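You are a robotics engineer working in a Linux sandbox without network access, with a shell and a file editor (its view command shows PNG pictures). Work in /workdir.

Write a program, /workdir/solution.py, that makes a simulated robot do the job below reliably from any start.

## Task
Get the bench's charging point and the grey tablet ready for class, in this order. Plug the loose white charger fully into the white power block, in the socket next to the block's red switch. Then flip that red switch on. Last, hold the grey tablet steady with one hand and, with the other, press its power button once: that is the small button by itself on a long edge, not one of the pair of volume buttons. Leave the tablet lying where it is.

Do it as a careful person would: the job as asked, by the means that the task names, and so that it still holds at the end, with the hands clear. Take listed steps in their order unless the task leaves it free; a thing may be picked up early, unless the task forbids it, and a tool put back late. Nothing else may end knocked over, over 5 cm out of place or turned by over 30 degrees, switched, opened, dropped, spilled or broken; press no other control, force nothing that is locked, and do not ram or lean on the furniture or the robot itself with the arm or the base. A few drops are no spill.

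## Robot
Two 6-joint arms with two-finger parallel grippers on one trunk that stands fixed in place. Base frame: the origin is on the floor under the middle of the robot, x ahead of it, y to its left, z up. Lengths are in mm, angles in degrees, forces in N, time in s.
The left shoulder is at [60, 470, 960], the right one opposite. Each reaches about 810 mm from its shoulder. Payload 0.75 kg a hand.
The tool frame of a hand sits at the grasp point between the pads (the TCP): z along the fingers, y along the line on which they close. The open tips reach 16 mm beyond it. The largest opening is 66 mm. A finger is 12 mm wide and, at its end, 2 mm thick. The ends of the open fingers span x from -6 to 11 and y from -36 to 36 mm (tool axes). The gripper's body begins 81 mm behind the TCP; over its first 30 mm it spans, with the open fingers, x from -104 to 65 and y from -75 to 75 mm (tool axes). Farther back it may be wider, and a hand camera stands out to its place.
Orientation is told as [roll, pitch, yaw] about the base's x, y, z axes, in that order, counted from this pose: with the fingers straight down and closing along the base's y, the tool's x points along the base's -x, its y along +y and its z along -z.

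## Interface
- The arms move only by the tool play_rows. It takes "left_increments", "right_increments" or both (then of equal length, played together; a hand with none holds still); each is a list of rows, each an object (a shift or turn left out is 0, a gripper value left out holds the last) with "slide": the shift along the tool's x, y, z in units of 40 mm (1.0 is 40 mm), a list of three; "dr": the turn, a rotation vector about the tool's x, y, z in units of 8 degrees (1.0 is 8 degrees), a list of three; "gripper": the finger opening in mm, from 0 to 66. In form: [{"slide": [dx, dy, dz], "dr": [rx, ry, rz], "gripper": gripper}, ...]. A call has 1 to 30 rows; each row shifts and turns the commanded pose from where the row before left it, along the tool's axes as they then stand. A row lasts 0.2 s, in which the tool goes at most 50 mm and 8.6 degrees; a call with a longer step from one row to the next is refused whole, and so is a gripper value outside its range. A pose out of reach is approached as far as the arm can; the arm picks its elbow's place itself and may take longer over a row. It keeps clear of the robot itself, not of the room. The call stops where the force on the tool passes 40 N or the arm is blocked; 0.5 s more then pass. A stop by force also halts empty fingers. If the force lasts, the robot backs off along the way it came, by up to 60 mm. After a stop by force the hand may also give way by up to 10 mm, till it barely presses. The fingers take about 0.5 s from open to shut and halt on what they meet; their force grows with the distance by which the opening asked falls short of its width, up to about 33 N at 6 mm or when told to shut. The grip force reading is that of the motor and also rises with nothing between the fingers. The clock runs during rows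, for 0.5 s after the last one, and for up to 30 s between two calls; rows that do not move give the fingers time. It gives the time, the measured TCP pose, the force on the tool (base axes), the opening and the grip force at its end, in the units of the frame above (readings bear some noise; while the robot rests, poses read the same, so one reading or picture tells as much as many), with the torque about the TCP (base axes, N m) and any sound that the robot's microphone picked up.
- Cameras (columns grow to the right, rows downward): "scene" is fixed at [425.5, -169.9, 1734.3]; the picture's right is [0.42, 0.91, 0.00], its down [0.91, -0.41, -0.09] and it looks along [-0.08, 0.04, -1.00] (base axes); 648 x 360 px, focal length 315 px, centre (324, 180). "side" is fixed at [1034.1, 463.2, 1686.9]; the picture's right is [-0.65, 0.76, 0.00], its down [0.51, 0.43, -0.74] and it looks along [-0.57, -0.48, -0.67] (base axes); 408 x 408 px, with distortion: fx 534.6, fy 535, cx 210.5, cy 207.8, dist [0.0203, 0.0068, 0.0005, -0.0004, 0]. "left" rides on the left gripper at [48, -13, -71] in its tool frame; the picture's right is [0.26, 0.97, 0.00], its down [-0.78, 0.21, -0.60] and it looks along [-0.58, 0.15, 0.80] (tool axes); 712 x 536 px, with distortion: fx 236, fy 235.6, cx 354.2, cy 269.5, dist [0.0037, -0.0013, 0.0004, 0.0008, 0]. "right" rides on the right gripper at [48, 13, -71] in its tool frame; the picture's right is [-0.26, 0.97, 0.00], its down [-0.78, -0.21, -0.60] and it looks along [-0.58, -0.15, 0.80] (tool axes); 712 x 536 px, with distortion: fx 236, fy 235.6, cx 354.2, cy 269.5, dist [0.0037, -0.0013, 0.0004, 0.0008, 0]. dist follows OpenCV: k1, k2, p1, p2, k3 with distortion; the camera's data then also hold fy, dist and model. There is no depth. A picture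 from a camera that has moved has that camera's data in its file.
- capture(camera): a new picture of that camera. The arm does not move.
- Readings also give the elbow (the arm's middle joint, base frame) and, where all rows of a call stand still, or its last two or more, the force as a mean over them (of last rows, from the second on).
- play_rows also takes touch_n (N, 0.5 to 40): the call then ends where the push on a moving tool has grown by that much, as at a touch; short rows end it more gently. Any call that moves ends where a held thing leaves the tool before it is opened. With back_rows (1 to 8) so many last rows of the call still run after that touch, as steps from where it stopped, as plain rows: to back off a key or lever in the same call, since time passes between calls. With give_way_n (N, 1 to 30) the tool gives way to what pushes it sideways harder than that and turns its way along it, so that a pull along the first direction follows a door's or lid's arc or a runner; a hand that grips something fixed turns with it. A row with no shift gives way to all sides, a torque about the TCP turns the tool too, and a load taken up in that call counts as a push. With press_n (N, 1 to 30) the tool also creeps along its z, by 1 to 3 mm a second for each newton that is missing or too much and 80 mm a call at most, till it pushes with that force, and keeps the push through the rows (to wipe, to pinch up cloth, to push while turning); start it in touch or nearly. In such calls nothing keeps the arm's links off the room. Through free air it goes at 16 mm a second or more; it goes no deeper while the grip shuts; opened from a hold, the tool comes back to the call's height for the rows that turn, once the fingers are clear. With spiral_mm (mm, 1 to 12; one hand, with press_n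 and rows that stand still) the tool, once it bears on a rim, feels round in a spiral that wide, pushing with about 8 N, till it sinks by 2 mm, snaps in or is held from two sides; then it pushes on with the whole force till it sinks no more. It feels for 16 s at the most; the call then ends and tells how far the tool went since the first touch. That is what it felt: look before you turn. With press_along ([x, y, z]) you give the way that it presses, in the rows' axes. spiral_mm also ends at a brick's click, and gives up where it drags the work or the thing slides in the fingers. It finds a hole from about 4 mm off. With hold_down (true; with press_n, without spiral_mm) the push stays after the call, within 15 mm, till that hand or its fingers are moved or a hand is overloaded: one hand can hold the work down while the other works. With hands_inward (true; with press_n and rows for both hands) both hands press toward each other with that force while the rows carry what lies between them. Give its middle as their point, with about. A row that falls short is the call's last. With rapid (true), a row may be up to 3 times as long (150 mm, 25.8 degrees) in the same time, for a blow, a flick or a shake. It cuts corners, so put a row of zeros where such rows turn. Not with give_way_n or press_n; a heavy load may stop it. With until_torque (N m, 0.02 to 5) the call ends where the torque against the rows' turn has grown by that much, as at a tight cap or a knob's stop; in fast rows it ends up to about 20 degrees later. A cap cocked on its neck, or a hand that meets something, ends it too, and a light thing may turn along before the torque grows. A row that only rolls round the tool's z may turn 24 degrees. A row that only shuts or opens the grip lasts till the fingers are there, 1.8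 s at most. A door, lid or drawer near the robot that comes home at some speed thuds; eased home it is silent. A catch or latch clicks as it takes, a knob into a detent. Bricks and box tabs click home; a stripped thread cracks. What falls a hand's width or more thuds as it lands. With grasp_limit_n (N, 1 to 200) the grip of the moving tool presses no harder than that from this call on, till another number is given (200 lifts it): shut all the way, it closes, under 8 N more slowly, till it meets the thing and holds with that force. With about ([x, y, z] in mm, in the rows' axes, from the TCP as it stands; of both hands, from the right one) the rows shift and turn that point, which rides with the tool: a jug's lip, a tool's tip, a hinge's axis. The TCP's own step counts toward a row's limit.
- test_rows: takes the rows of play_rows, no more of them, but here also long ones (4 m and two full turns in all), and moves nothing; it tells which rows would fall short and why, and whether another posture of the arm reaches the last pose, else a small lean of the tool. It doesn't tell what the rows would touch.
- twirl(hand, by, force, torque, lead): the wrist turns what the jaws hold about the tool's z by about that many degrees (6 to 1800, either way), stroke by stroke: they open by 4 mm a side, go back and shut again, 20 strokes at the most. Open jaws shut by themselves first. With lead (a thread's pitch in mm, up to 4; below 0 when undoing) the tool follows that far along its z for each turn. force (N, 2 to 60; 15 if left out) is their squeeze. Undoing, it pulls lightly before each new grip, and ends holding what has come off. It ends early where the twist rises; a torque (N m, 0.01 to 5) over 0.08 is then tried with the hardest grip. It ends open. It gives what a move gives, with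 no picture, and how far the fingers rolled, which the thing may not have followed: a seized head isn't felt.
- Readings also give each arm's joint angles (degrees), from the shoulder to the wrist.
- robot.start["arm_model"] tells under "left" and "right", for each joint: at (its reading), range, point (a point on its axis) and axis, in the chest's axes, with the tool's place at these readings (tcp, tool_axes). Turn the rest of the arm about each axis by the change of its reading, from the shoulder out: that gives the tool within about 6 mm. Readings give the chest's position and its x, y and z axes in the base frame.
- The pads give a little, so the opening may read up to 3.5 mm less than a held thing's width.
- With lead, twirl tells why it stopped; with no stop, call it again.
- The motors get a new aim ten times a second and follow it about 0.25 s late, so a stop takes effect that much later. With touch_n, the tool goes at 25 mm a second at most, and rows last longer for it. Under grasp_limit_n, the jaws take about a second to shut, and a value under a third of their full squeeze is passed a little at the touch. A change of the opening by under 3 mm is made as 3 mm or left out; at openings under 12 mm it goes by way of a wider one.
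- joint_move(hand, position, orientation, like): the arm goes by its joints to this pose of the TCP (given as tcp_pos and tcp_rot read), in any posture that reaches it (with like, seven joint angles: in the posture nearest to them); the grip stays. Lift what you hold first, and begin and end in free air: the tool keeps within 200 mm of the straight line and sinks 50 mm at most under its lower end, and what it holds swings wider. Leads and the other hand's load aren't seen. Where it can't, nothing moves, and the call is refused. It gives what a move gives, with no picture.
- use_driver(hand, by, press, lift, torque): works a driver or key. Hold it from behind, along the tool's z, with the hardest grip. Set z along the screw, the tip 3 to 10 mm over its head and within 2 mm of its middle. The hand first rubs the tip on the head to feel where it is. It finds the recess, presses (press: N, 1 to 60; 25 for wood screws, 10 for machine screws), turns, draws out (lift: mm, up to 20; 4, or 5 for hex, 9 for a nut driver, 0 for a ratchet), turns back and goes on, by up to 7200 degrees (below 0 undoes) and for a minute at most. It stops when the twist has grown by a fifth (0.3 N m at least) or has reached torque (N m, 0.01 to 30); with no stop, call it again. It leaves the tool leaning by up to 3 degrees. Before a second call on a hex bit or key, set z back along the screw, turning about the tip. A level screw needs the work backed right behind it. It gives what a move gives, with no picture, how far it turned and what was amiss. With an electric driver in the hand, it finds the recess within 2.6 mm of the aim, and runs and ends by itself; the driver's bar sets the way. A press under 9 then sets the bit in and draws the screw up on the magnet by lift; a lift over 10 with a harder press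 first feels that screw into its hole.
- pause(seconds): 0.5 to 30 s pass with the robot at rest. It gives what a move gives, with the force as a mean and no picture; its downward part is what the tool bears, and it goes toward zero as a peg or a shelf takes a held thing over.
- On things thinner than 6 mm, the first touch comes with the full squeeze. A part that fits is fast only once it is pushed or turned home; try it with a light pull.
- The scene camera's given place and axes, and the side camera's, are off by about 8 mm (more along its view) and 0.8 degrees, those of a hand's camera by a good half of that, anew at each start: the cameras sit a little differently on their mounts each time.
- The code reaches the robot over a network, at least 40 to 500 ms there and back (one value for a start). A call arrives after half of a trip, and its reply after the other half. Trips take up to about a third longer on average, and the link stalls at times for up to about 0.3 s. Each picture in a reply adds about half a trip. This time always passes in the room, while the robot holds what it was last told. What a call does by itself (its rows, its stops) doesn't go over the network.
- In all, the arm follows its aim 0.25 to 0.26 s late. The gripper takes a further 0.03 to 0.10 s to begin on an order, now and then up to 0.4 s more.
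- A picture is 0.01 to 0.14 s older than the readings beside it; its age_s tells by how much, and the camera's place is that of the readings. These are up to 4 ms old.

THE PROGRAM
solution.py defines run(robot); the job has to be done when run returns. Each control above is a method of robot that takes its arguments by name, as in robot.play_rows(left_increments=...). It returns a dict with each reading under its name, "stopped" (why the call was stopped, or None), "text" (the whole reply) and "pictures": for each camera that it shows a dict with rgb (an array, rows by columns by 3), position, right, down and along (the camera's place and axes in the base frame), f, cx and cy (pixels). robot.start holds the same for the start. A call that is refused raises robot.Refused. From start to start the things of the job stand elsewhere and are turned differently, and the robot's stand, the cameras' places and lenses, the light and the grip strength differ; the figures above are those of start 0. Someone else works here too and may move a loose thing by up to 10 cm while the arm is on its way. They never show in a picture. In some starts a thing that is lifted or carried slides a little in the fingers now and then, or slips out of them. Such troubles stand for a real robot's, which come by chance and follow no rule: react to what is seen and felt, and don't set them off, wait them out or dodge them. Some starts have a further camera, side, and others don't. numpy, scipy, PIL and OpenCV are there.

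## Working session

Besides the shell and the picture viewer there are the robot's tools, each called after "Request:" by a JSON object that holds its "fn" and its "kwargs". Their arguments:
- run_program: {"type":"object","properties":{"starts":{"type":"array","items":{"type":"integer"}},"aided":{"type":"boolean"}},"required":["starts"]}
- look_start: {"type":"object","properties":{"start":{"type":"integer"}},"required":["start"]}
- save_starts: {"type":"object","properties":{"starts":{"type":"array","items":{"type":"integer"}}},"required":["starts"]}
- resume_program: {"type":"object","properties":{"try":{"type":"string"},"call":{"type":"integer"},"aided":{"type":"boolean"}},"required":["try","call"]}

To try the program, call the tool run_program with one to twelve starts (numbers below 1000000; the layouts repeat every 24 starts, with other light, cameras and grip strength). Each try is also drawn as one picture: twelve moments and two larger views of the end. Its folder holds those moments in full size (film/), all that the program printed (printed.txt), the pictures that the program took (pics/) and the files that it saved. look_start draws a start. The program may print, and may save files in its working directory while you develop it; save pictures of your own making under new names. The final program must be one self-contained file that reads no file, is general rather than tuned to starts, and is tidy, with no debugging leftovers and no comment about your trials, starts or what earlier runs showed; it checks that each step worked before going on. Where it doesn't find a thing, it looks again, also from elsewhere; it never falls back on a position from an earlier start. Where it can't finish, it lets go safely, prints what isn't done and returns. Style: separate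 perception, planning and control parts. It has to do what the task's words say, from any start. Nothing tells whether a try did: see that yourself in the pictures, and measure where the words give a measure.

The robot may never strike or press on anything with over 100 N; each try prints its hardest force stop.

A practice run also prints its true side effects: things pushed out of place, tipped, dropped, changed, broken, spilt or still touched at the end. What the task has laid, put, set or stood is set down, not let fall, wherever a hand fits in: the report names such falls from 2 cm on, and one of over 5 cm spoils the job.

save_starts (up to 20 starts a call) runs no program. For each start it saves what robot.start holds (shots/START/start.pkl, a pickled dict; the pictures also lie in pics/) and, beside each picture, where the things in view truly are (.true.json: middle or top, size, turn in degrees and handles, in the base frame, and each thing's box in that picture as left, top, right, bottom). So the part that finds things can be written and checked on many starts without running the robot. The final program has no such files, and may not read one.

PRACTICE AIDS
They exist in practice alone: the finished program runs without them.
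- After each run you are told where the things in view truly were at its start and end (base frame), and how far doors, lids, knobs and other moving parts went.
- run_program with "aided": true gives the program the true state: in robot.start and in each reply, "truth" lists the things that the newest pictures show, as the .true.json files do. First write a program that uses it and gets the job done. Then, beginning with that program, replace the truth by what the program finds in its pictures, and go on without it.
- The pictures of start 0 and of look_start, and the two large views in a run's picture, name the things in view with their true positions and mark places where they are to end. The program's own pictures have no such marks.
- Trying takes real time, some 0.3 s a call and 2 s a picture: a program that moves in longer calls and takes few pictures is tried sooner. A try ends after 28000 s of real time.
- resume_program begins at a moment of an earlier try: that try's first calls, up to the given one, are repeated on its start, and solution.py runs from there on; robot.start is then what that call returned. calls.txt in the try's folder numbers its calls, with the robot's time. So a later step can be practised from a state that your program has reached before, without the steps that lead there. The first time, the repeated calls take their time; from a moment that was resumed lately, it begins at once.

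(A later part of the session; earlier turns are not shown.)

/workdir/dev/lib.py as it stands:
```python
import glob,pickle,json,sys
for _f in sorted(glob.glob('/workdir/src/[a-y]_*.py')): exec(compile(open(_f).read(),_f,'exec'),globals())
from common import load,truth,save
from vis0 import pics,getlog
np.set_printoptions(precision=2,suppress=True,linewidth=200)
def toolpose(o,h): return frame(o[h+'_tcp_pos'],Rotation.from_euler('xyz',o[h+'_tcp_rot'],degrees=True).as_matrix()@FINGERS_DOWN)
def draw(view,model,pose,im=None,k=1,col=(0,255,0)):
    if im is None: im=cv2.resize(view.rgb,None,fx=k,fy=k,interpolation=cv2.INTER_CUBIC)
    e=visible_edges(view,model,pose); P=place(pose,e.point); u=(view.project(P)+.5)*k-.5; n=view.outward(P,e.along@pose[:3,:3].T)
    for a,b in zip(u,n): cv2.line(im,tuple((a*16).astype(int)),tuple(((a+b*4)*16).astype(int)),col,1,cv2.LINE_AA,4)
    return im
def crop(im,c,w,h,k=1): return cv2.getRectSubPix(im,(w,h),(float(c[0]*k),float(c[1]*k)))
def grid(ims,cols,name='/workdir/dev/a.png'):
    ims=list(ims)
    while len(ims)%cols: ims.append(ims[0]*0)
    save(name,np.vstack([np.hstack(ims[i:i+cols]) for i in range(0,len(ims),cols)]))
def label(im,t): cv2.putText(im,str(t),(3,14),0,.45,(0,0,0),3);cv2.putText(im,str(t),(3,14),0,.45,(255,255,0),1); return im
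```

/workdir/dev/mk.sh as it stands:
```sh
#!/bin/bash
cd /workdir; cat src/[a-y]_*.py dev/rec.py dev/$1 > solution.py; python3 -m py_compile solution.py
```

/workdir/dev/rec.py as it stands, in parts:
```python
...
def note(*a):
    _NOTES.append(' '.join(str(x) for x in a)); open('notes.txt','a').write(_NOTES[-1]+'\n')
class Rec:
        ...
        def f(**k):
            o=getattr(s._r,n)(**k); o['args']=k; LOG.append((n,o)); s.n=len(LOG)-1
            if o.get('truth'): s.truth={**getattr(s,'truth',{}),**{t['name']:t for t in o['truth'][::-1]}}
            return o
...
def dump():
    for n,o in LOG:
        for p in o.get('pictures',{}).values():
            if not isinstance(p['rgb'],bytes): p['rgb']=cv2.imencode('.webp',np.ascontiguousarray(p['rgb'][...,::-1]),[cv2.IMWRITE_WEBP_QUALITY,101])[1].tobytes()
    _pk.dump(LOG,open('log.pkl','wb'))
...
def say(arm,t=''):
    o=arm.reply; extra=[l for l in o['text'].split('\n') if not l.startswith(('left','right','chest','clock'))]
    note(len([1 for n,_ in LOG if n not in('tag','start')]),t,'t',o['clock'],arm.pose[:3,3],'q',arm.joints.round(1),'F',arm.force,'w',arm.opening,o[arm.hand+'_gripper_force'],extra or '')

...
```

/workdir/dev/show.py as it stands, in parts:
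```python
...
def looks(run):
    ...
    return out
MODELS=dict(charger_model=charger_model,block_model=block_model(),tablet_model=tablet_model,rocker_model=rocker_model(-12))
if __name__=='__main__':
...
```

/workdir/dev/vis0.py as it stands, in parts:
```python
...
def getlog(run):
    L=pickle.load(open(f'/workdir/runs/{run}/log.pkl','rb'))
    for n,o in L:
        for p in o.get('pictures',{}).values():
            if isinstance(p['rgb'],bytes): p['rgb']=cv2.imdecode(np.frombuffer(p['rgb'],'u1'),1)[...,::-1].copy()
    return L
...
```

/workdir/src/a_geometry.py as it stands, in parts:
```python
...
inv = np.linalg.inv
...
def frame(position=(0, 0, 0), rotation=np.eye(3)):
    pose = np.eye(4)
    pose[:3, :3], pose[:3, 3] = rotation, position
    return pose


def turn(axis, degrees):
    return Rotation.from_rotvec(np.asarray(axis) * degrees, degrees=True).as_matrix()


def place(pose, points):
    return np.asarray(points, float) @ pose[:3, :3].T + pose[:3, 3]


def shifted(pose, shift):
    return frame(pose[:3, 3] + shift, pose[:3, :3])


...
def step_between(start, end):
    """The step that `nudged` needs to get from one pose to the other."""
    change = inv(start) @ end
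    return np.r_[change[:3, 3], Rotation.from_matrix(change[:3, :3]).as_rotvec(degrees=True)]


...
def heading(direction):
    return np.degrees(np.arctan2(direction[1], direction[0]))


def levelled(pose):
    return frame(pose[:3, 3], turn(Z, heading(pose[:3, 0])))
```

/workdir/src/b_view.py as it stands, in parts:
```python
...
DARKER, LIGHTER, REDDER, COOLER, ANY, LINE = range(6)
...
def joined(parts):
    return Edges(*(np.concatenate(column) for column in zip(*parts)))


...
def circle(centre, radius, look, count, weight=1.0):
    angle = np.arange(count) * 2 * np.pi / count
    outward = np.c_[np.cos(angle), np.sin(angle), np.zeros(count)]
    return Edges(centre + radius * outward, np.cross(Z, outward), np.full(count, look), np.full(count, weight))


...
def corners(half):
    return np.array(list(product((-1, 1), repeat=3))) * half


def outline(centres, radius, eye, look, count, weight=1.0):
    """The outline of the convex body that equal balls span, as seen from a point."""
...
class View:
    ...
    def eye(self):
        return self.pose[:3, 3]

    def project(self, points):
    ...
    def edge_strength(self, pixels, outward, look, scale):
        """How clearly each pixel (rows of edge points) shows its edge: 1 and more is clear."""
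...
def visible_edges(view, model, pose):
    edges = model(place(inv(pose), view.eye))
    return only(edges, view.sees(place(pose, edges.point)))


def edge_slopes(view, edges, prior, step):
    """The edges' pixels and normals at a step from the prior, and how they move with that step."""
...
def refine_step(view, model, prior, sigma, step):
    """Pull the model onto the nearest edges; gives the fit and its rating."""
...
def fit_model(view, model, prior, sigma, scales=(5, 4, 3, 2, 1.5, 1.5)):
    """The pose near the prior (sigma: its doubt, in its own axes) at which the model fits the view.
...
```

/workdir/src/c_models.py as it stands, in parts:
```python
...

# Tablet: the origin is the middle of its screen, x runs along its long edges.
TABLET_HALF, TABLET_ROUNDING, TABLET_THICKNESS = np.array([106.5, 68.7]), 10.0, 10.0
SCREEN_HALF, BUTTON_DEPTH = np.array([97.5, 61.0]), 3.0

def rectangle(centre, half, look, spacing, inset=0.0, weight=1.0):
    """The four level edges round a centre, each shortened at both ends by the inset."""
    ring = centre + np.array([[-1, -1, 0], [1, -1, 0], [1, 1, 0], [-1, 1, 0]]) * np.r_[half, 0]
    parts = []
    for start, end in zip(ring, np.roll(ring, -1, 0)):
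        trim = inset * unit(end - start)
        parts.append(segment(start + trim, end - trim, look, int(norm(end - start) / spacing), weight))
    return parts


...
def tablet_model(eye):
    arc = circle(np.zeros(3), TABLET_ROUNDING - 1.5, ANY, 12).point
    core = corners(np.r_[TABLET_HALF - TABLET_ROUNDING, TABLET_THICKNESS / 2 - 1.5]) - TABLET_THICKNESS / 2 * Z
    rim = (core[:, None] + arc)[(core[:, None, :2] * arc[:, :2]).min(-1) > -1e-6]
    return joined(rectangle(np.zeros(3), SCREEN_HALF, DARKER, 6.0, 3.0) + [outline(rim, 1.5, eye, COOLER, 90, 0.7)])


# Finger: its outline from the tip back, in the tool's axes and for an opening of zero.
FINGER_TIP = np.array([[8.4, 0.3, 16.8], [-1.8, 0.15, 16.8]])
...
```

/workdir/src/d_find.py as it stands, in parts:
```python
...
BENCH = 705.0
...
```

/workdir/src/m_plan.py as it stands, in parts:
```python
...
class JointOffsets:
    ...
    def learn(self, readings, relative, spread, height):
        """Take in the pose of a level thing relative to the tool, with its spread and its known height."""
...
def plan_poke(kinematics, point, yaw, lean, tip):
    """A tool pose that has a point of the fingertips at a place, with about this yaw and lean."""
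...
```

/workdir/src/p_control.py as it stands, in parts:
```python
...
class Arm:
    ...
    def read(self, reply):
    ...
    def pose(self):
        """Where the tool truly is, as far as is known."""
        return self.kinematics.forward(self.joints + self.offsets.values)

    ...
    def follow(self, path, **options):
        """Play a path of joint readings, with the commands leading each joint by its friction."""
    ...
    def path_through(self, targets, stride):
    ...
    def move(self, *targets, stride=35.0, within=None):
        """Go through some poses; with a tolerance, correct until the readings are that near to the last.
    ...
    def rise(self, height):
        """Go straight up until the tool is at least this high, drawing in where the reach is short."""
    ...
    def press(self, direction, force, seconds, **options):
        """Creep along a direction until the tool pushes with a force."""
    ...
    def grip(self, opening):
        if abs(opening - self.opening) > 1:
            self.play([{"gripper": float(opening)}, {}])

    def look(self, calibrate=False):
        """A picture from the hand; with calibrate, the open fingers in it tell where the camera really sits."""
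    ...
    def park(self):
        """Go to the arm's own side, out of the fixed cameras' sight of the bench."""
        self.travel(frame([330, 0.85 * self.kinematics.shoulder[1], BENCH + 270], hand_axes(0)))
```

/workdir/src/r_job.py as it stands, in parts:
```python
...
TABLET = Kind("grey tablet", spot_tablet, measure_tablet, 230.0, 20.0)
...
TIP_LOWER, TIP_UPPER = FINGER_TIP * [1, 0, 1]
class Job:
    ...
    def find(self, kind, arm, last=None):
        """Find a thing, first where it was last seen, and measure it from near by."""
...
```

```bash
cd /workdir/dev; cat > t15.py <<'E'
from show import *
L=getlog(sys.argv[1]); ck=0
for n,o in L:
    if 'clock' in o: ck=o['clock']; last=o
    if n=='capture' and ck>float(sys.argv[2]):
        t=[x for x in o.get('truth',[]) if (x['name']=='tablet' and x['centre'][1]<400) or 'power button' in x['name']]
        print(ck,list(o['pictures']),last['left_tcp_pos'],last['left_ft_force'],last['right_tcp_pos'],[{k:v for k,v in c.items() if k in('centre','yaw','foot_top_z')} for c in t])
E
python3 t15.py 011_start0 100
cat > t16.py <<'E'
from show import *
LK=looks('014_start0')
ims=[]
for i in (19,20):
    l=LK[i]; im=cv2.resize(l['view'].rgb,None,fx=4,fy=4,interpolation=cv2.INTER_CUBIC); ims.append(crop(im,(400,250),1000,800,4))
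grid(ims,2)
E
python3 t16.py
```

```text
102.1 ['left'] [355.5, 143.4, 819.5] [-9.2, 8.9, 4.7] [399.9, -55.9, 803.0] [{'centre': [340.0, 70.0, 710.0], 'yaw': 90.0, 'foot_top_z': [705.0, 715.0]}, {'centre': [418.0, 2.0, 712.0]}]
108.6 ['left'] [400.3, 128.9, 740.4] [-9.2, 7.2, 8.4] [399.3, -57.2, 801.6] [{'centre': [340.0, 70.0, 710.0], 'yaw': 90.0, 'foot_top_z': [705.0, 715.0]}, {'centre': [418.0, 2.0, 712.0]}]
111.8 ['left'] [403.9, 126.0, 736.5] [-10.2, 10.3, 15.7] [399.1, -57.5, 800.8] [{'centre': [339.0, 68.0, 713.0], 'yaw': 86.0, 'foot_top_z': [702.0, 723.0]}, {'centre': [412.0, -5.0, 720.0]}]
116.5 ['right'] [404.3, 125.2, 736.7] [-6.6, 7.3, 15.7] [409.8, -47.3, 747.9] [{'centre': [339.0, 68.0, 713.0], 'yaw': 85.0, 'foot_top_z': [702.0, 723.0]}]
120.3 ['right'] [404.7, 124.6, 736.5] [-6.1, 7.5, 16.5] [411.1, -24.3, 727.5] [{'centre': [339.0, 67.0, 713.0], 'yaw': 85.0, 'foot_top_z': [702.0, 723.0]}]
125.2 ['right'] [405.0, 124.4, 736.5] [-5.3, 7.7, 16.5] [409.4, -22.2, 724.2] [{'centre': [339.0, 67.0, 713.0], 'yaw': 84.0, 'foot_top_z': [702.0, 723.0]}]
127.5 ['right'] [405.4, 124.4, 736.7] [-4.9, 7.8, 16.4] [410.9, -13.2, 720.6] [{'centre': [340.0, 67.0, 713.0], 'yaw': 85.0, 'foot_top_z': [702.0, 723.0]}]
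129.4 ['right'] [405.4, 124.3, 736.7] [-4.8, 7.2, 16.9] [417.2, -9.8, 721.0] [{'centre': [342.0, 66.0, 713.0], 'yaw': 88.0, 'foot_top_z': [702.0, 723.0]}]
131.4 ['right'] [405.4, 124.5, 736.6] [-4.4, 7.6, 16.8] [418.3, -9.1, 720.8] [{'centre': [342.0, 66.0, 713.0], 'yaw': 88.0, 'foot_top_z': [702.0, 723.0]}]
133.7 ['right'] [405.4, 124.8, 736.5] [-4.6, 7.8, 16.9] [420.1, -7.6, 721.0] [{'centre': [343.0, 66.0, 713.0], 'yaw': 89.0, 'foot_top_z': [702.0, 723.0]}]
136.0 ['right'] [405.1, 125.6, 736.6] [-6.6, 8.5, 17.9] [423.2, -3.7, 720.9] [{'centre': [344.0, 67.0, 713.0], 'yaw': 91.0, 'foot_top_z': [702.0, 723.0]}]
138.6 ['right'] [405.3, 126.0, 736.7] [-3.7, 7.9, 16.8] [422.1, -1.0, 720.5] [{'centre': [345.0, 68.0, 713.0], 'yaw': 92.0, 'foot_top_z': [702.0, 723.0]}]
140.9 ['right'] [405.3, 126.2, 736.6] [-3.7, 8.3, 16.0] [423.4, 1.0, 720.4] [{'centre': [345.0, 69.0, 713.0], 'yaw': 93.0, 'foot_top_z': [702.0, 723.0]}]
```

View /workdir/dev/a.png

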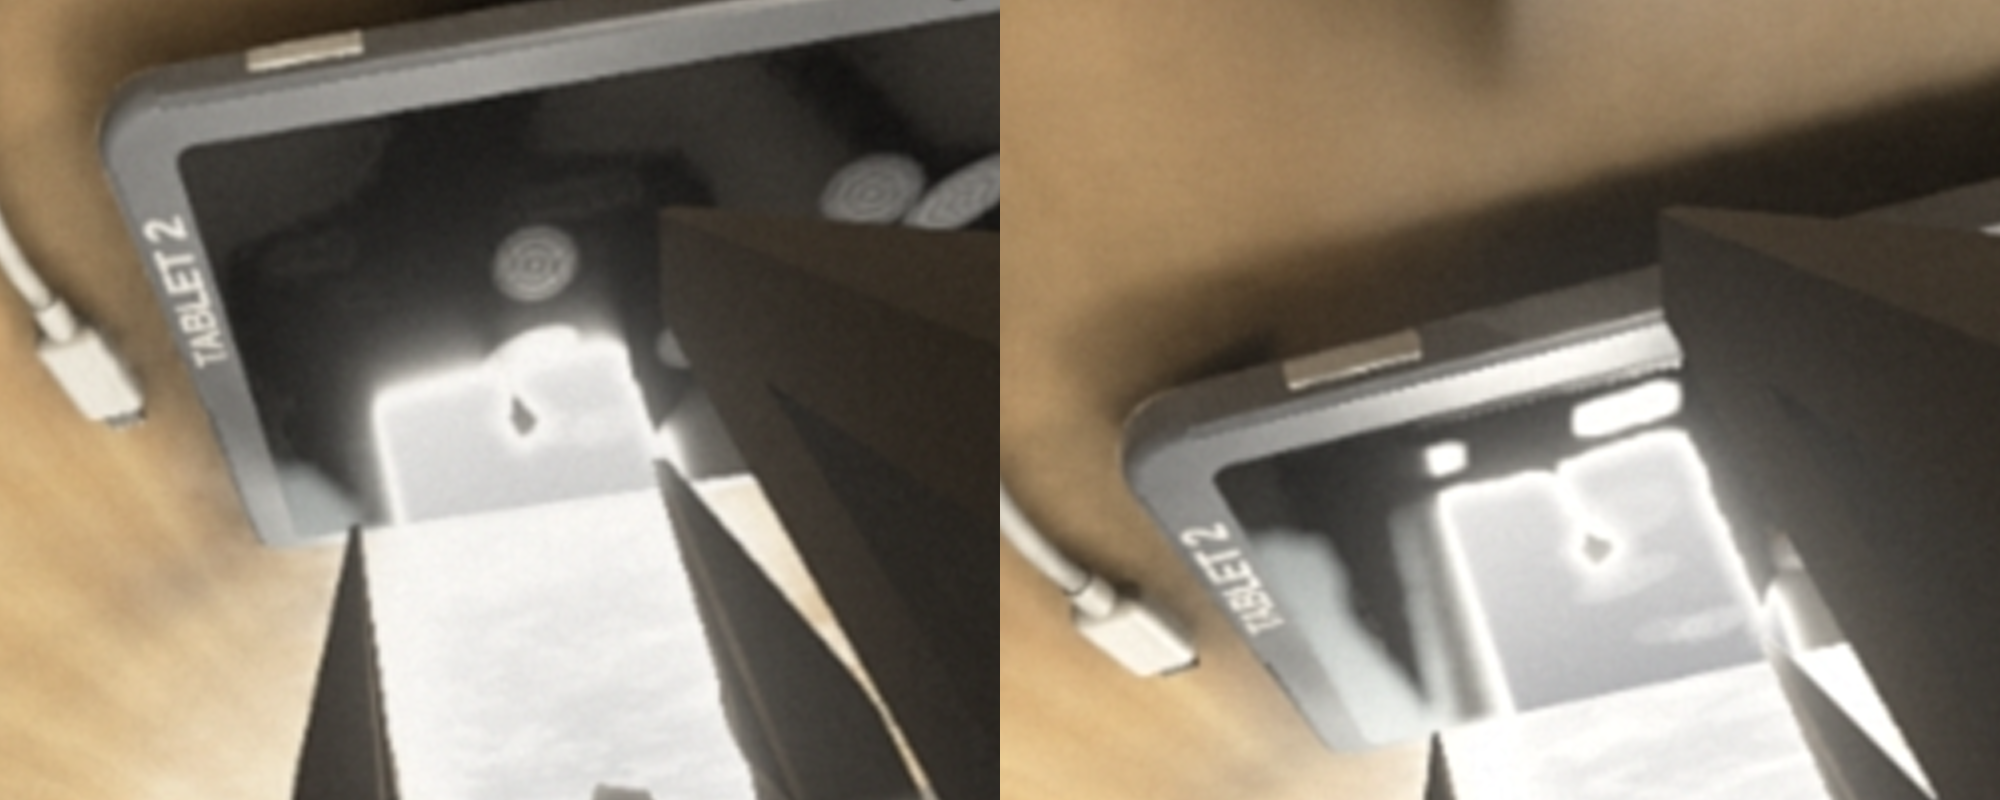

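```bash
cd /workdir/dev; cat > t16.py <<'E'
from show import *
LK=looks('014_start0')
ims=[]
for i,c in ((18,(440,130)),(16,(290,190)),(38,(400,200)),(24,(440,130))):
    l=LK[i]; im=cv2.resize(l['view'].rgb,None,fx=6,fy=6,interpolation=cv2.INTER_CUBIC); im=(255*(im/255.)**0.7).astype('u1'); ims.append(crop(im,c,1000,600,6))
grid(ims,2)
E
python3 t16.py
```

```text
(no output)
```

View /workdir/dev/a.png

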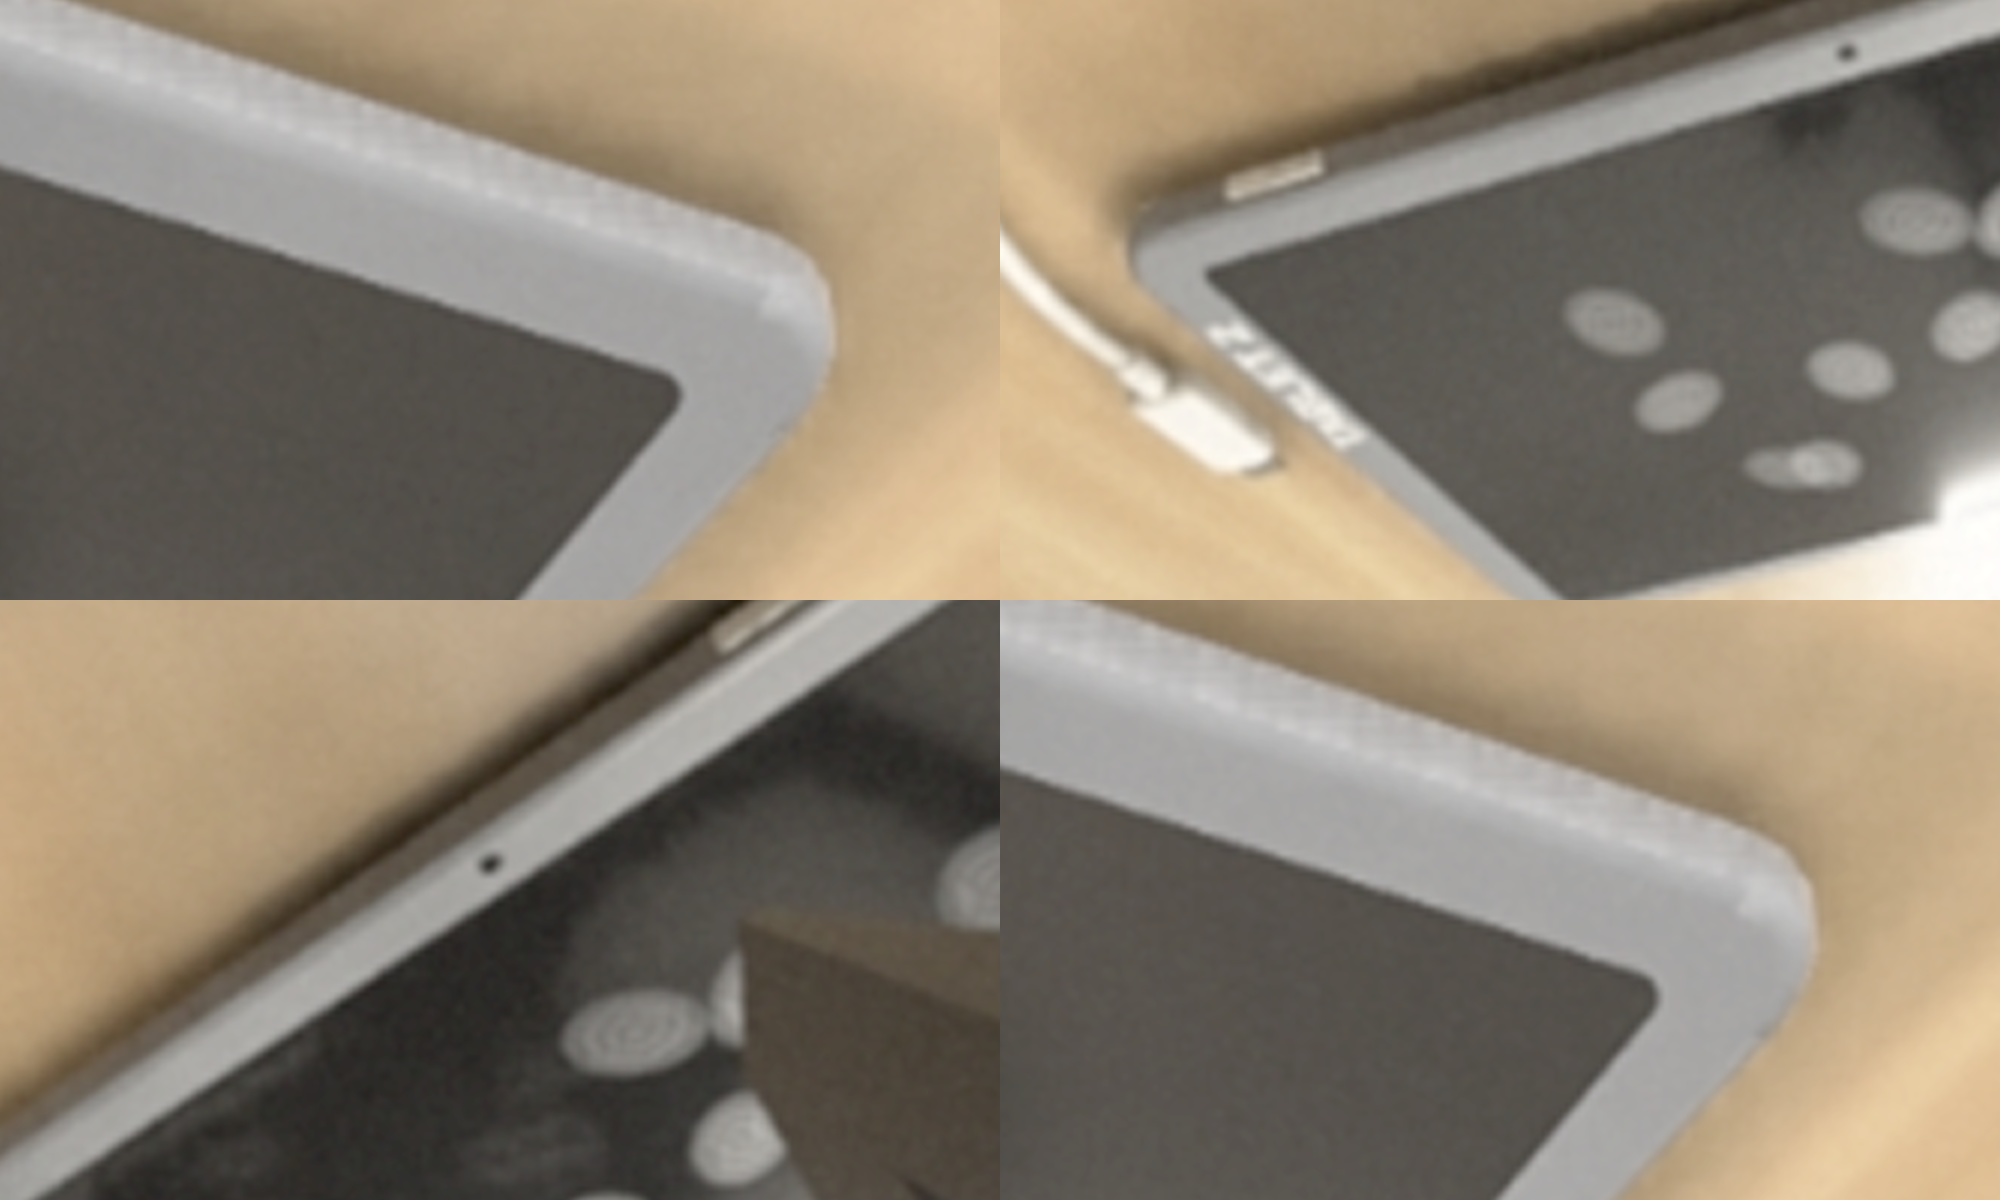

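```bash
cd /workdir/dev; cat > t17.py <<'E'
from show import *
from scipy.optimize import minimize
LK=looks('014_start0')
def mkmodel(p):
    hx,hy,sx,sy,depth,rnd=p
    def model(eye):
        arc = circle(np.zeros(3), rnd - 1.5, ANY, 12).point
        core = corners(np.r_[np.array([hx,hy]) - rnd, depth / 2 - 1.5]) - depth / 2 * Z
        rim = (core[:, None] + arc)[(core[:, None, :2] * arc[:, :2]).min(-1) > -1e-6]
        return joined(rectangle(np.zeros(3), np.array([sx,sy]), DARKER, 6.0, 3.0) + [outline(rim, 1.5, eye, COOLER, 90, 0.7)])
    return model
idx=[15,16,17,18,21,22,23,24,27,28,29,30]
def ev(p,verbose=False):
    m=mkmodel(p); S=[]
    for i in idx:
        l=LK[i]; f=[f for f in l['fits'] if f['model']=='tablet_model'][0]
        fit,_=refine_step(l['view'],m,f['fit'][0],np.array([5,5,5,2,2,2.]),np.zeros(6))
        e=visible_edges(l['view'],m,fit.pose); px,ow,_=edge_slopes(l['view'],e,fit.pose,np.zeros(6))
        S.append(np.tanh(l['view'].edge_strength(px,ow,e.look,1.0)/3).mean())
        if verbose: print(i,round(fit.support,2),round(S[-1],3),step_between(f['fit'][0],fit.pose))
    return np.mean(S)
p=np.array([106.5,68.7,97.5,61,10,10.]); print(ev(p))
for it in range(2):
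  for k,d in ((4,1),(1,.4),(3,.4),(2,.5),(5,1.5)):
    c=[(ev(p+np.eye(6)[k]*d*j),j) for j in range(-5 if k==4 and it==0 else -2,3)]; p=p+np.eye(6)[k]*d*max(c)[1]; print(k,[round(x[0],3) for x in c],p)
ev(p,True)
E
python3 t17.py
cat > e6.py <<'E'

def run(robot):
    robot=Rec(robot); job=Job(robot); L=job.left; job.right.park()
    def T():
        o=robot.capture(camera='side'); t=[x for x in o.get('truth',[]) if (x['name']=='tablet' and x['centre'][1]<400) or 'power button' in x['name']]
        return [{k:v for k,v in c.items() if k in('centre','yaw','foot_top_z')} for c in t]
    tab=None
    for spot,opening,yaw,lean,force in (((20,0),66,None,35,8),((45,5),0,None,35,8),((70,5),0,None,35,8),((50,22),0,None,35,8),((30,10),66,-90,38,8),((30,10),66,None,35,14)):
        fit=job.find(TABLET,L,tab); tab=levelled(L.learn(fit,715))
        if tab[0,0]<0: tab=tab@frame(rotation=turn(Z,180))
        p=place(tab,[*spot,0]); tool=plan_poke(L.kinematics,p,heading(p-L.kinematics.shoulder) if yaw is None else yaw,lean,TIP_LOWER)
        tool=inv(tab)@tool
        L.move(shifted(tab@tool,45*Z),within=5.0)
        fit=fit_model(L.look(),tablet_model,tab,[4,4,4,1,1,1.5]); tab=levelled(fit.pose); tool=tab@tool
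        L.grip(opening)
        note(spot,opening,yaw,lean,force,'before',T())
        L.move(shifted(tool,10*Z),stride=12.0,within=3.0)
        L.follow(L.path_through([shifted(tool,2*Z)],4.0)); say(L,'near'+str(L.pose[:3,3]-tool[:3,3]))
        L.press(-Z,force,3.0,hold_down=True); say(L,'hold'+str(L.pose[:3,3]-tool[:3,3])); note('   ',T())
        robot.pause(seconds=8); note('   ',T())
        L.rise(BENCH+130)
    note('   ',T())
    dump()
E
./mk.sh e6.py
```

```text
0.632367
4 [np.float32(0.63), np.float32(0.651), np.float32(0.676), np.float32(0.677), np.float32(0.649), np.float32(0.632), np.float32(0.63), np.float32(0.628)] [106.5  68.7  97.5  61.    8.   10. ]
1 [np.float32(0.655), np.float32(0.671), np.float32(0.677), np.float32(0.663), np.float32(0.646)] [106.5  68.7  97.5  61.    8.   10. ]
3 [np.float32(0.643), np.float32(0.661), np.float32(0.677), np.float32(0.672), np.float32(0.659)] [106.5  68.7  97.5  61.    8.   10. ]
2 [np.float32(0.687), np.float32(0.684), np.float32(0.677), np.float32(0.66), np.float32(0.64)] [106.5  68.7  96.5  61.    8.   10. ]
5 [np.float32(0.685), np.float32(0.688), np.float32(0.687), np.float32(0.684), np.float32(0.68)] [106.5  68.7  96.5  61.    8.    8.5]
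4 [np.float32(0.665), np.float32(0.69), np.float32(0.688), np.float32(0.656), np.float32(0.643)] [106.5  68.7  96.5  61.    7.    8.5]
1 [np.float32(0.643), np.float32(0.674), np.float32(0.69), np.float32(0.692), np.float32(0.671)] [106.5  69.1  96.5  61.    7.    8.5]
3 [np.float32(0.648), np.float32(0.677), np.float32(0.692), np.float32(0.69), np.float32(0.675)] [106.5  69.1  96.5  61.    7.    8.5]
2 [np.float32(0.663), np.float32(0.682), np.float32(0.692), np.float32(0.692), np.float32(0.684)] [106.5  69.1  97.   61.    7.    8.5]
5 [np.float32(0.686), np.float32(0.689), np.float32(0.692), np.float32(0.692), np.float32(0.688)] [106.5  69.1  97.   61.    7.    8.5]
15 0.99 0.729 [-0.34 -0.17  0.59 -0.39 -0.03  0.04]
16 0.85 0.56 [-0.14 -0.9   0.62 -0.24  0.    0.  ]
17 1.0 0.749 [-0.01  0.62  1.08  0.46  0.19 -0.09]
18 1.0 0.723 [ 0.59  0.14  0.21  0.09  0.32 -0.27]
21 0.97 0.714 [-0.14  0.02  0.24  0.26 -0.11  0.06]
22 0.89 0.58 [-0.1  -0.81  0.63 -0.2   0.01  0.  ]
23 1.0 0.758 [ 0.12 -0.47  1.   -0.54 -0.07 -0.03]
24 1.0 0.719 [ 0.57  0.12  0.21  0.04  0.29 -0.23]
27 0.98 0.719 [ 0.22  0.14  0.74  0.58 -0.1   0.05]
28 0.88 0.58 [ 0.   -0.77  0.58 -0.12  0.09  0.05]
29 1.0 0.756 [ 0.18 -0.46  1.02 -0.56 -0.01 -0.  ]
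30 1.0 0.723 [ 0.59  0.15  0.22  0.06  0.26 -0.23]
```

Request:
{"fn": "run_program", "kwargs": {"starts": [0], "aided": true}}

```text
start 0: the program ran to its end; ended at 194 s after 95 calls; force stops 0; side effects: none; picture: runs/015_start0/film.png
truly, at the start (base frame, mm): charger middle [291.0, -62.0, 736.0], turned -65.0 degrees; desk socket middle [627.0, -285.0, 746.0], turned -90.0 degrees; power block switch middle [547.0, -280.0, 748.0], turned to -12.0 degrees (shut -12.0, open 12.0); tablet middle [340.0, 70.0, 710.0], turned 90.0 degrees; grey tablet power button middle [418.0, 2.0, 712.0], slid to -0.0 (shut 0.0, open 0.0); charging plug middle [465.0, 51.0, 708.0], turned 0.0 degrees; charging lead middle [452.0, -59.0, 711.0]
truly, at the end (base frame, mm): charger middle [262.0, -82.0, 720.0], turned -79.0 degrees; desk socket middle [627.0, -285.0, 746.0], turned -90.0 degrees; power block switch middle [547.0, -280.0, 748.0], turned to -12.0 degrees (shut -12.0, open 12.0); tablet middle [351.0, 60.0, 710.0], turned 86.0 degrees; grey tablet power button middle [424.0, -14.0, 712.0], slid to -0.0 (shut 0.0, open 0.0); charging plug middle [467.0, 50.0, 708.0], turned -2.0 degrees; grey tablet volume down button middle [312.0, -6.0, 712.0], slid to -0.0 (shut 0.0, open 0.0); charging lead middle [445.0, -63.0, 711.0]; highlighter middle [721.0, 265.0, 713.0], turned 95.0 degrees; spray bottle middle [780.0, 50.0, 840.0], turned 90.0 degrees; spray bottle trigger middle [780.0, 13.0, 930.0], turned to -0.0 degrees (shut 0.0, open 20.0); pen middle [730.0, 325.0, 710.0], turned -4.0 degrees; highlighter cap middle [766.0, 270.0, 713.0], turned 95.0 degrees
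truly, parts that move: power block switch turns from -12 (shut) to 12 (open) degrees: -12 at the start, -12 to -12 on the way, -12 at the end; grey tablet power button slides from 0 (shut) to 0 (open) mm: -0 at the start, -0 to -0 on the way, -0 at the end; spray bottle trigger turns from 0 (shut) to 20 (open) degrees: -0 at the start, -0 to -0 on the way, -0 at the end; grey tablet volume down button slides from 0 (shut) to 0 (open) mm: -0 at the start, -0 to -0 on the way, -0 at the end
```

```bash
cd /workdir; cat runs/$(ls runs | tail -1)/notes.txt
```

```text
(20, 0) 66 None 35 8 before [{'centre': [340.0, 70.0, 710.0], 'yaw': 90.0, 'foot_top_z': [705.0, 715.0]}, {'centre': [418.0, 2.0, 712.0]}]
13 near[ 3.13 -3.06 12.21] t 21.5 [368.26  81.69 746.86] q [ 41.2  39.4 110.7 104.8  25.4 -95.6] F [-14.6  13.2  28.9] w 64.7 0.1 
14 hold[ 3.14 -3.05 12.58] t 25.3 [368.27  81.71 747.22] q [ 41.1  39.4 110.4 103.1  25.2 -93.2] F [-0.4  2.5 17.7] w 65.1 0.1 
    [{'centre': [343.0, 67.0, 711.0], 'yaw': 86.0, 'foot_top_z': [702.0, 720.0]}, {'centre': [415.0, -7.0, 710.0]}]
    [{'centre': [343.0, 67.0, 711.0], 'yaw': 86.0, 'foot_top_z': [702.0, 720.0]}, {'centre': [415.0, -7.0, 710.0]}]
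(45, 5) 0 None 35 8 before [{'centre': [340.0, 68.0, 710.0], 'yaw': 91.0, 'foot_top_z': [705.0, 715.0]}, {'centre': [419.0, 0.0, 712.0]}]
28 near[ 0.88 -0.72  0.8 ] t 52.0 [389.02  87.62 735.03] q [ 39.4  42.  107.5 101.8  24.1 -91.7] F [-8.8  8.4  7. ] w 0.0 25.7 
29 hold[ 5.19 -3.93 -0.58] t 55.8 [393.32  84.41 733.66] q [ 39.4  42.7 106.7 104.1  24.2 -93.8] F [-7.8  6.2 14.2] w 0.0 25.7 
    [{'centre': [343.0, 67.0, 711.0], 'yaw': 87.0, 'foot_top_z': [702.0, 720.0]}, {'centre': [418.0, -4.0, 710.0]}]
    [{'centre': [345.0, 67.0, 711.0], 'yaw': 87.0, 'foot_top_z': [702.0, 720.0]}, {'centre': [419.0, -6.0, 710.0]}]
(70, 5) 0 None 35 8 before [{'centre': [344.0, 67.0, 710.0], 'yaw': 87.0, 'foot_top_z': [705.0, 715.0]}, {'centre': [419.0, -6.0, 712.0]}]
43 near[-1.04  0.62  1.29] t 83.2 [415.69  86.71 733.92] q [ 37.9  43.8 102.8  96.4  23.1 -84.1] F [-9.4  7.5  9.2] w 0.0 25.5 
44 hold[ 3.16 -2.65 -0.41] t 87.1 [419.89  83.45 732.22] q [ 37.9  44.6 102.2  99.6  23.1 -87.4] F [-7.   6.6 13.5] w 0.0 25.7 
    [{'centre': [348.0, 66.0, 711.0], 'yaw': 85.0, 'foot_top_z': [702.0, 720.0]}, {'centre': [419.0, -9.0, 710.0]}]
    [{'centre': [348.0, 66.0, 711.0], 'yaw': 85.0, 'foot_top_z': [702.0, 720.0]}, {'centre': [420.0, -10.0, 710.0]}]
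(50, 22) 0 None 35 8 before [{'centre': [348.0, 65.0, 710.0], 'yaw': 86.0, 'foot_top_z': [705.0, 715.0]}, {'centre': [421.0, -8.0, 712.0]}]
58 near[ 0.79 -0.34  1.87] t 114.2 [404.25  99.81 734.29] q [ 37.1  42.3 106.9 100.6  24.5 -90.3] F [-10.1   5.6   8.9] w 0.0 24.5 
59 hold[ 4.48 -4.06  0.7 ] t 118.0 [407.93  96.09 733.13] q [ 37.   43.1 106.2 103.3  25.1 -93.2] F [-13.    8.7  14.2] w 0.0 25.3 
    [{'centre': [349.0, 65.0, 711.0], 'yaw': 82.0, 'foot_top_z': [702.0, 720.0]}, {'centre': [417.0, -13.0, 710.0]}]
    [{'centre': [350.0, 65.0, 711.0], 'yaw': 81.0, 'foot_top_z': [702.0, 720.0]}, {'centre': [416.0, -14.0, 710.0]}]
(30, 10) 66 -90 38 8 before [{'centre': [350.0, 65.0, 710.0], 'yaw': 82.0, 'foot_top_z': [705.0, 715.0]}, {'centre': [417.0, -13.0, 712.0]}]
73 near[ 0.09 -0.67  1.79] t 145.8 [381.98  83.42 735.84] q [  39.1   42.6  103.    81.4   28.  -117.3] F [-4.6  5.4  7.1] w 65.7 0.1 
74 hold[ 1.89 -3.31  0.66] t 149.6 [383.78  80.77 734.71] q [  39.2   43.2  102.6   83.    28.  -118.7] F [-10.4  10.8  14.8] w 65.8 0.1 
    [{'centre': [351.0, 63.0, 710.0], 'yaw': 82.0, 'foot_top_z': [705.0, 715.0]}, {'centre': [419.0, -16.0, 712.0]}]
    [{'centre': [352.0, 62.0, 710.0], 'yaw': 82.0, 'foot_top_z': [705.0, 715.0]}, {'centre': [419.0, -17.0, 712.0]}]
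(30, 10) 66 None 35 14 before [{'centre': [352.0, 62.0, 710.0], 'yaw': 82.0, 'foot_top_z': [705.0, 715.0]}, {'centre': [420.0, -16.0, 712.0]}]
89 near[ 3.02 -2.92 12.9 ] t 178.2 [390.67  81.27 746.67] q [ 39.8  40.7 107.1 100.7  24.1 -89. ] F [-12.6  13.9  27.4] w 64.3 0.1 
90 hold[ 3.44 -3.79 12.81] t 182.0 [391.09  80.4  746.58] q [ 39.9  40.8 106.7  99.7  24.  -88.3] F [-7.1  7.9 19. ] w 64.6 0.1 
    [{'centre': [353.0, 61.0, 711.0], 'yaw': 79.0, 'foot_top_z': [702.0, 720.0]}, {'centre': [416.0, -21.0, 710.0]}]
    [{'centre': [353.0, 61.0, 711.0], 'yaw': 78.0, 'foot_top_z': [702.0, 720.0]}, {'centre': [416.0, -21.0, 710.0]}]
    [{'centre': [351.0, 60.0, 710.0], 'yaw': 86.0, 'foot_top_z': [705.0, 715.0]}, {'centre': [424.0, -14.0, 712.0]}]
```

```bash
cd /workdir/dev; cat > t15.py <<'E'
from show import *
L=getlog(sys.argv[1]); ck=0; prev=None; last=L[0][1]
for n,o in L:
    if 'clock' in o: ck=o['clock']; last=o
    t=[x for x in o.get('truth',[]) if x['name']==sys.argv[2]]
    if t:
        s=str([{k:v for k,v in c.items() if k in('centre','yaw','foot_top_z','tilt')} for c in t])
        if s!=prev: print(ck,list(o['pictures']),last['left_tcp_pos'],last['right_tcp_pos'],s)
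        prev=s
E
python3 t15.py 015_start0 charger; python3 t15.py 015_start0 "charging plug"
```

```text
0.0 ['scene', 'right', 'left', 'side'] [286.3, 47.4, 1050.6] [438.2, -321.9, 1050.7] [{'centre': [291.0, -62.0, 736.0], 'yaw': -65.0, 'tilt': 0, 'foot_top_z': [705.0, 768.0]}]
18.0 [] [375.9, 83.5, 748.9] [329.6, -398.5, 978.8] [{'centre': [291.0, -62.0, 737.0], 'yaw': -65.0, 'tilt': 0, 'foot_top_z': [705.0, 768.0]}]
19.1 [] [375.9, 83.3, 748.5] [329.6, -398.5, 978.9] [{'centre': [291.0, -62.0, 736.0], 'yaw': -65.0, 'tilt': 0, 'foot_top_z': [705.0, 768.0]}]
21.5 [] [378.0, 81.9, 748.3] [329.5, -398.5, 979.0] [{'centre': [291.0, -62.0, 737.0], 'yaw': -65.0, 'tilt': 0, 'foot_top_z': [705.0, 768.0]}]
36.9 [] [369.6, 84.4, 829.6] [329.3, -398.8, 979.2] [{'centre': [290.0, -62.0, 737.0], 'yaw': -65.0, 'tilt': 1, 'foot_top_z': [705.0, 768.0]}]
55.8 [] [403.4, 85.2, 735.0] [329.5, -399.1, 980.1] [{'centre': [291.0, -62.0, 737.0], 'yaw': -65.0, 'tilt': 0, 'foot_top_z': [705.0, 768.0]}]
67.5 [] [402.2, 82.5, 831.1] [329.5, -398.9, 980.7] [{'centre': [291.0, -62.0, 736.0], 'yaw': -65.0, 'tilt': 0, 'foot_top_z': [705.0, 768.0]}]
98.8 [] [426.6, 84.0, 831.2] [329.4, -398.9, 981.2] [{'centre': [291.0, -62.0, 737.0], 'yaw': -65.0, 'tilt': 1, 'foot_top_z': [705.0, 768.0]}]
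118.0 [] [418.3, 96.8, 734.8] [329.4, -399.0, 981.4] [{'centre': [291.0, -62.0, 736.0], 'yaw': -65.0, 'tilt': 0, 'foot_top_z': [705.0, 768.0]}]
158.9 [] [394.9, 76.2, 737.9] [329.4, -399.1, 981.6] [{'centre': [291.0, -62.0, 737.0], 'yaw': -65.0, 'tilt': 0, 'foot_top_z': [705.0, 768.0]}]
173.6 [] [399.4, 81.8, 749.0] [329.4, -399.1, 981.6] [{'centre': [291.0, -62.0, 736.0], 'yaw': -65.0, 'tilt': 0, 'foot_top_z': [705.0, 768.0]}]
193.6 [] [392.0, 80.8, 821.2] [329.4, -399.1, 981.6] [{'centre': [262.0, -82.0, 720.0], 'yaw': -79.0, 'tilt': 90, 'foot_top_z': [705.0, 735.0]}]
0.0 ['scene', 'right', 'left', 'side'] [286.3, 47.4, 1050.6] [438.2, -321.9, 1050.7] [{'centre': [465.0, 51.0, 708.0], 'yaw': 0.0, 'tilt': 90, 'foot_top_z': [705.0, 712.0]}]
158.9 [] [394.9, 76.2, 737.9] [329.4, -399.1, 981.6] [{'centre': [466.0, 51.0, 708.0], 'yaw': -1.0, 'tilt': 90, 'foot_top_z': [705.0, 712.0]}]
178.2 [] [400.8, 81.2, 748.7] [329.4, -399.1, 981.6] [{'centre': [467.0, 51.0, 708.0], 'yaw': -2.0, 'tilt': 90, 'foot_top_z': [705.0, 712.0]}]
191.3 [] [401.5, 79.8, 748.6] [329.4, -399.1, 981.6] [{'centre': [467.0, 50.0, 708.0], 'yaw': -2.0, 'tilt': 90, 'foot_top_z': [705.0, 712.0]}]
```

View /workdir/runs/015_start0/film.png

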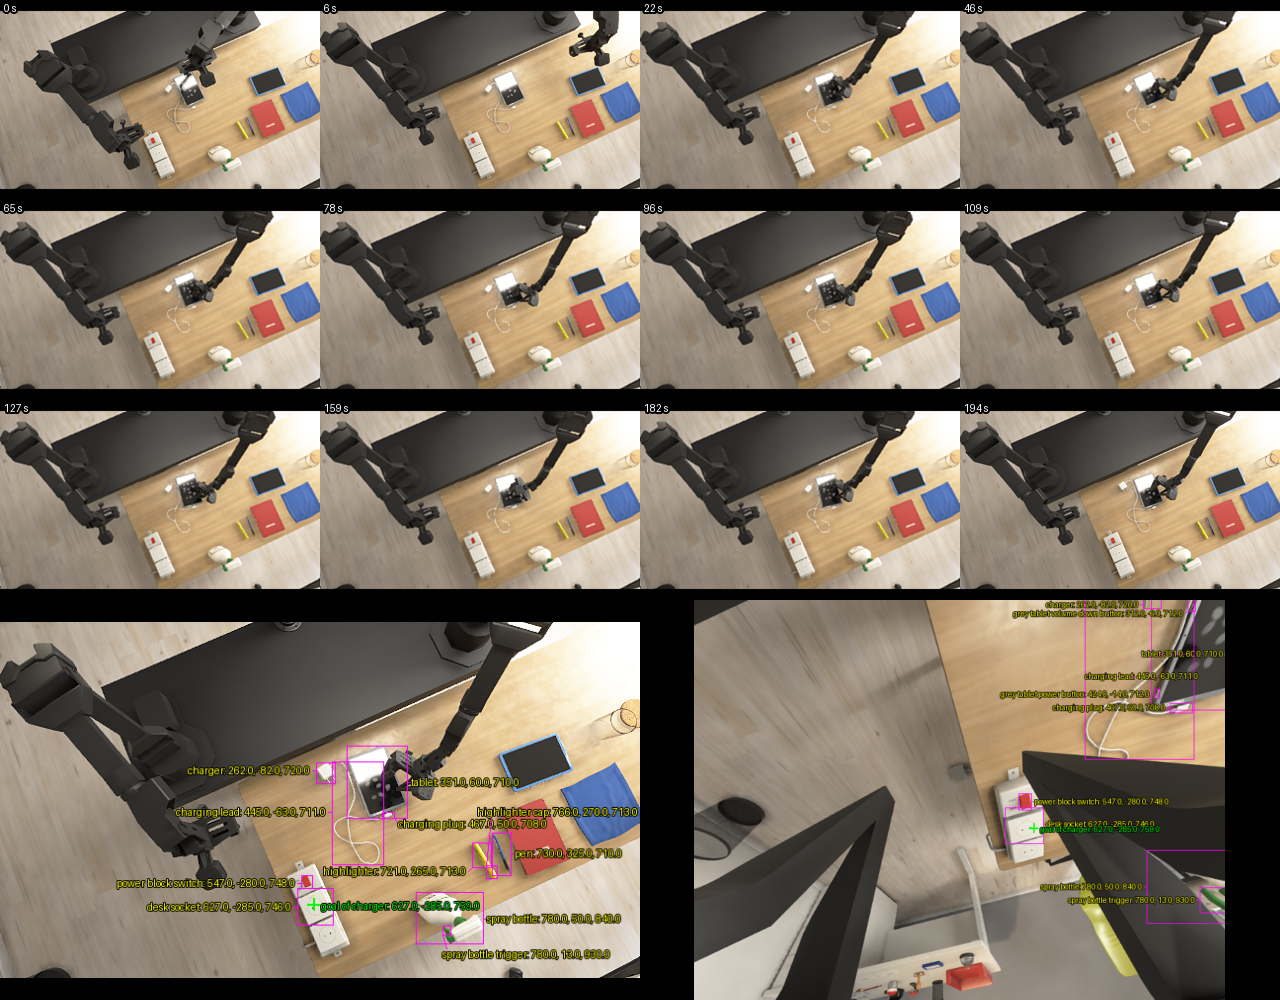

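```bash
cd /workdir; python3 - <<'E'
p='src/c_models.py'; s=open(p).read()
old=s[s.index("# Tablet: the origin"):s.index("def rectangle")]
new='''# Tablet: the origin is the middle of its screen, x runs along its long edges. It rests on a hump in
# the middle of its back, and so it rocks under a push elsewhere.
TABLET_HALF, TABLET_ROUNDING, TABLET_HEIGHT, RIM_DEPTH = np.array([106.5, 69.0]), 8.5, 10.0, 7.2
SCREEN_HALF, BUTTON_HALF, BUTTON_DEPTH = np.array([97.0, 61.0]), np.array([7.0, 1.0, 1.3]), 3.3


'''
s=s.replace(old,new)
s=s.replace("core = corners(np.r_[TABLET_HALF - TABLET_ROUNDING, TABLET_THICKNESS / 2 - 1.5]) - TABLET_THICKNESS / 2 * Z","core = corners(np.r_[TABLET_HALF - TABLET_ROUNDING, RIM_DEPTH / 2 - 1.5]) - RIM_DEPTH / 2 * Z")
s=s.replace('''# Finger: its outline''','''def button_model(along):
    centres = np.array([along, -TABLET_HALF[1] - 0.3, -BUTTON_DEPTH]) + corners(BUTTON_HALF - 0.3)
    return lambda eye: outline(centres, 0.3, eye, LIGHTER, 30, 2.0)


def together(*models):
    return lambda eye: joined([model(eye) for model in models])


# Finger: its outline''')
open(p,'w').write(s)
E
sed -i 's/TABLET_THICKNESS/TABLET_HEIGHT/g' src/*.py
cd dev; cat > t18.py <<'E'
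from show import *
LK=looks('014_start0')
idx=[16,19,20,22,25,26,28,31,32]
P={}
for i in idx:
    l=LK[i]; f=[f for f in l['fits'] if f['model']=='tablet_model'][0]
    fit=fit_model(l['view'],tablet_model,f['fit'][0],[5,5,5,3,3,3]); P[i]=fit.pose
    print(i,round(f['fit'][1],2),round(fit.support,2),fit.seen,fit.pose[:3,3],Rotation.from_matrix(fit.pose[:3,:3]).as_rotvec(degrees=True),place(fit.pose,[78.5,-70,-3]),fit.spread)
ims=[]
for i in idx:
    l=LK[i]; m=together(tablet_model,button_model(78.5)); im=draw(l['view'],m,P[i],k=6); ims.append(crop(im,l['view'].project(place(P[i],[78,-65,0])),660,420,6))
grid(ims,3)
E
python3 t18.py
```

```text
16 0.7 0.85 182 [326.59  81.87 712.57] [-0.4   1.31  0.46] [405.57  12.48 708.25] [0.36 0.37 0.3  0.2  0.35 0.32]
19 0.6 0.87 146 [329.99  79.62 716.14] [-4.61  0.54 -5.67] [401.18   2.18 718.37] [0.21 0.42 0.33 0.29 0.31 0.24]
20 0.34 0.56 96 [320.99  84.93 714.83] [-3.4   2.67 -3.15] [395.39  10.56 712.55] [0.57 2.12 1.14 0.51 0.48 0.61]
22 0.74 0.89 186 [326.8   80.61 714.17] [-0.1   0.82 -5.28] [398.48   3.68 710.23] [0.34 0.33 0.27 0.18 0.31 0.27]
25 0.58 0.84 145 [330.66  77.82 715.84] [ -4.56   0.74 -10.46] [395.13  -5.31 718.02] [0.22 0.47 0.34 0.3  0.34 0.29]
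26 0.4 0.57 101 [322.95  81.07 716.5 ] [-3.87  2.5  -7.71] [391.25   1.04 715.36] [0.53 1.65 0.96 0.46 0.51 0.61]
28 0.74 0.88 185 [326.31  79.8  714.7 ] [-0.03  0.49 -9.32] [392.4   -1.99 711.12] [0.37 0.35 0.28 0.18 0.35 0.32]
31 0.58 0.85 142 [330.38  76.04 716.6 ] [ -4.53   0.74 -13.71] [390.04 -10.6  718.93] [0.25 0.53 0.38 0.33 0.36 0.3 ]
32 0.51 0.54 102 [322.5   80.76 716.16] [ -3.63   2.5  -10.92] [386.2   -2.98 714.93] [0.6  1.71 0.97 0.45 0.48 0.61]
```

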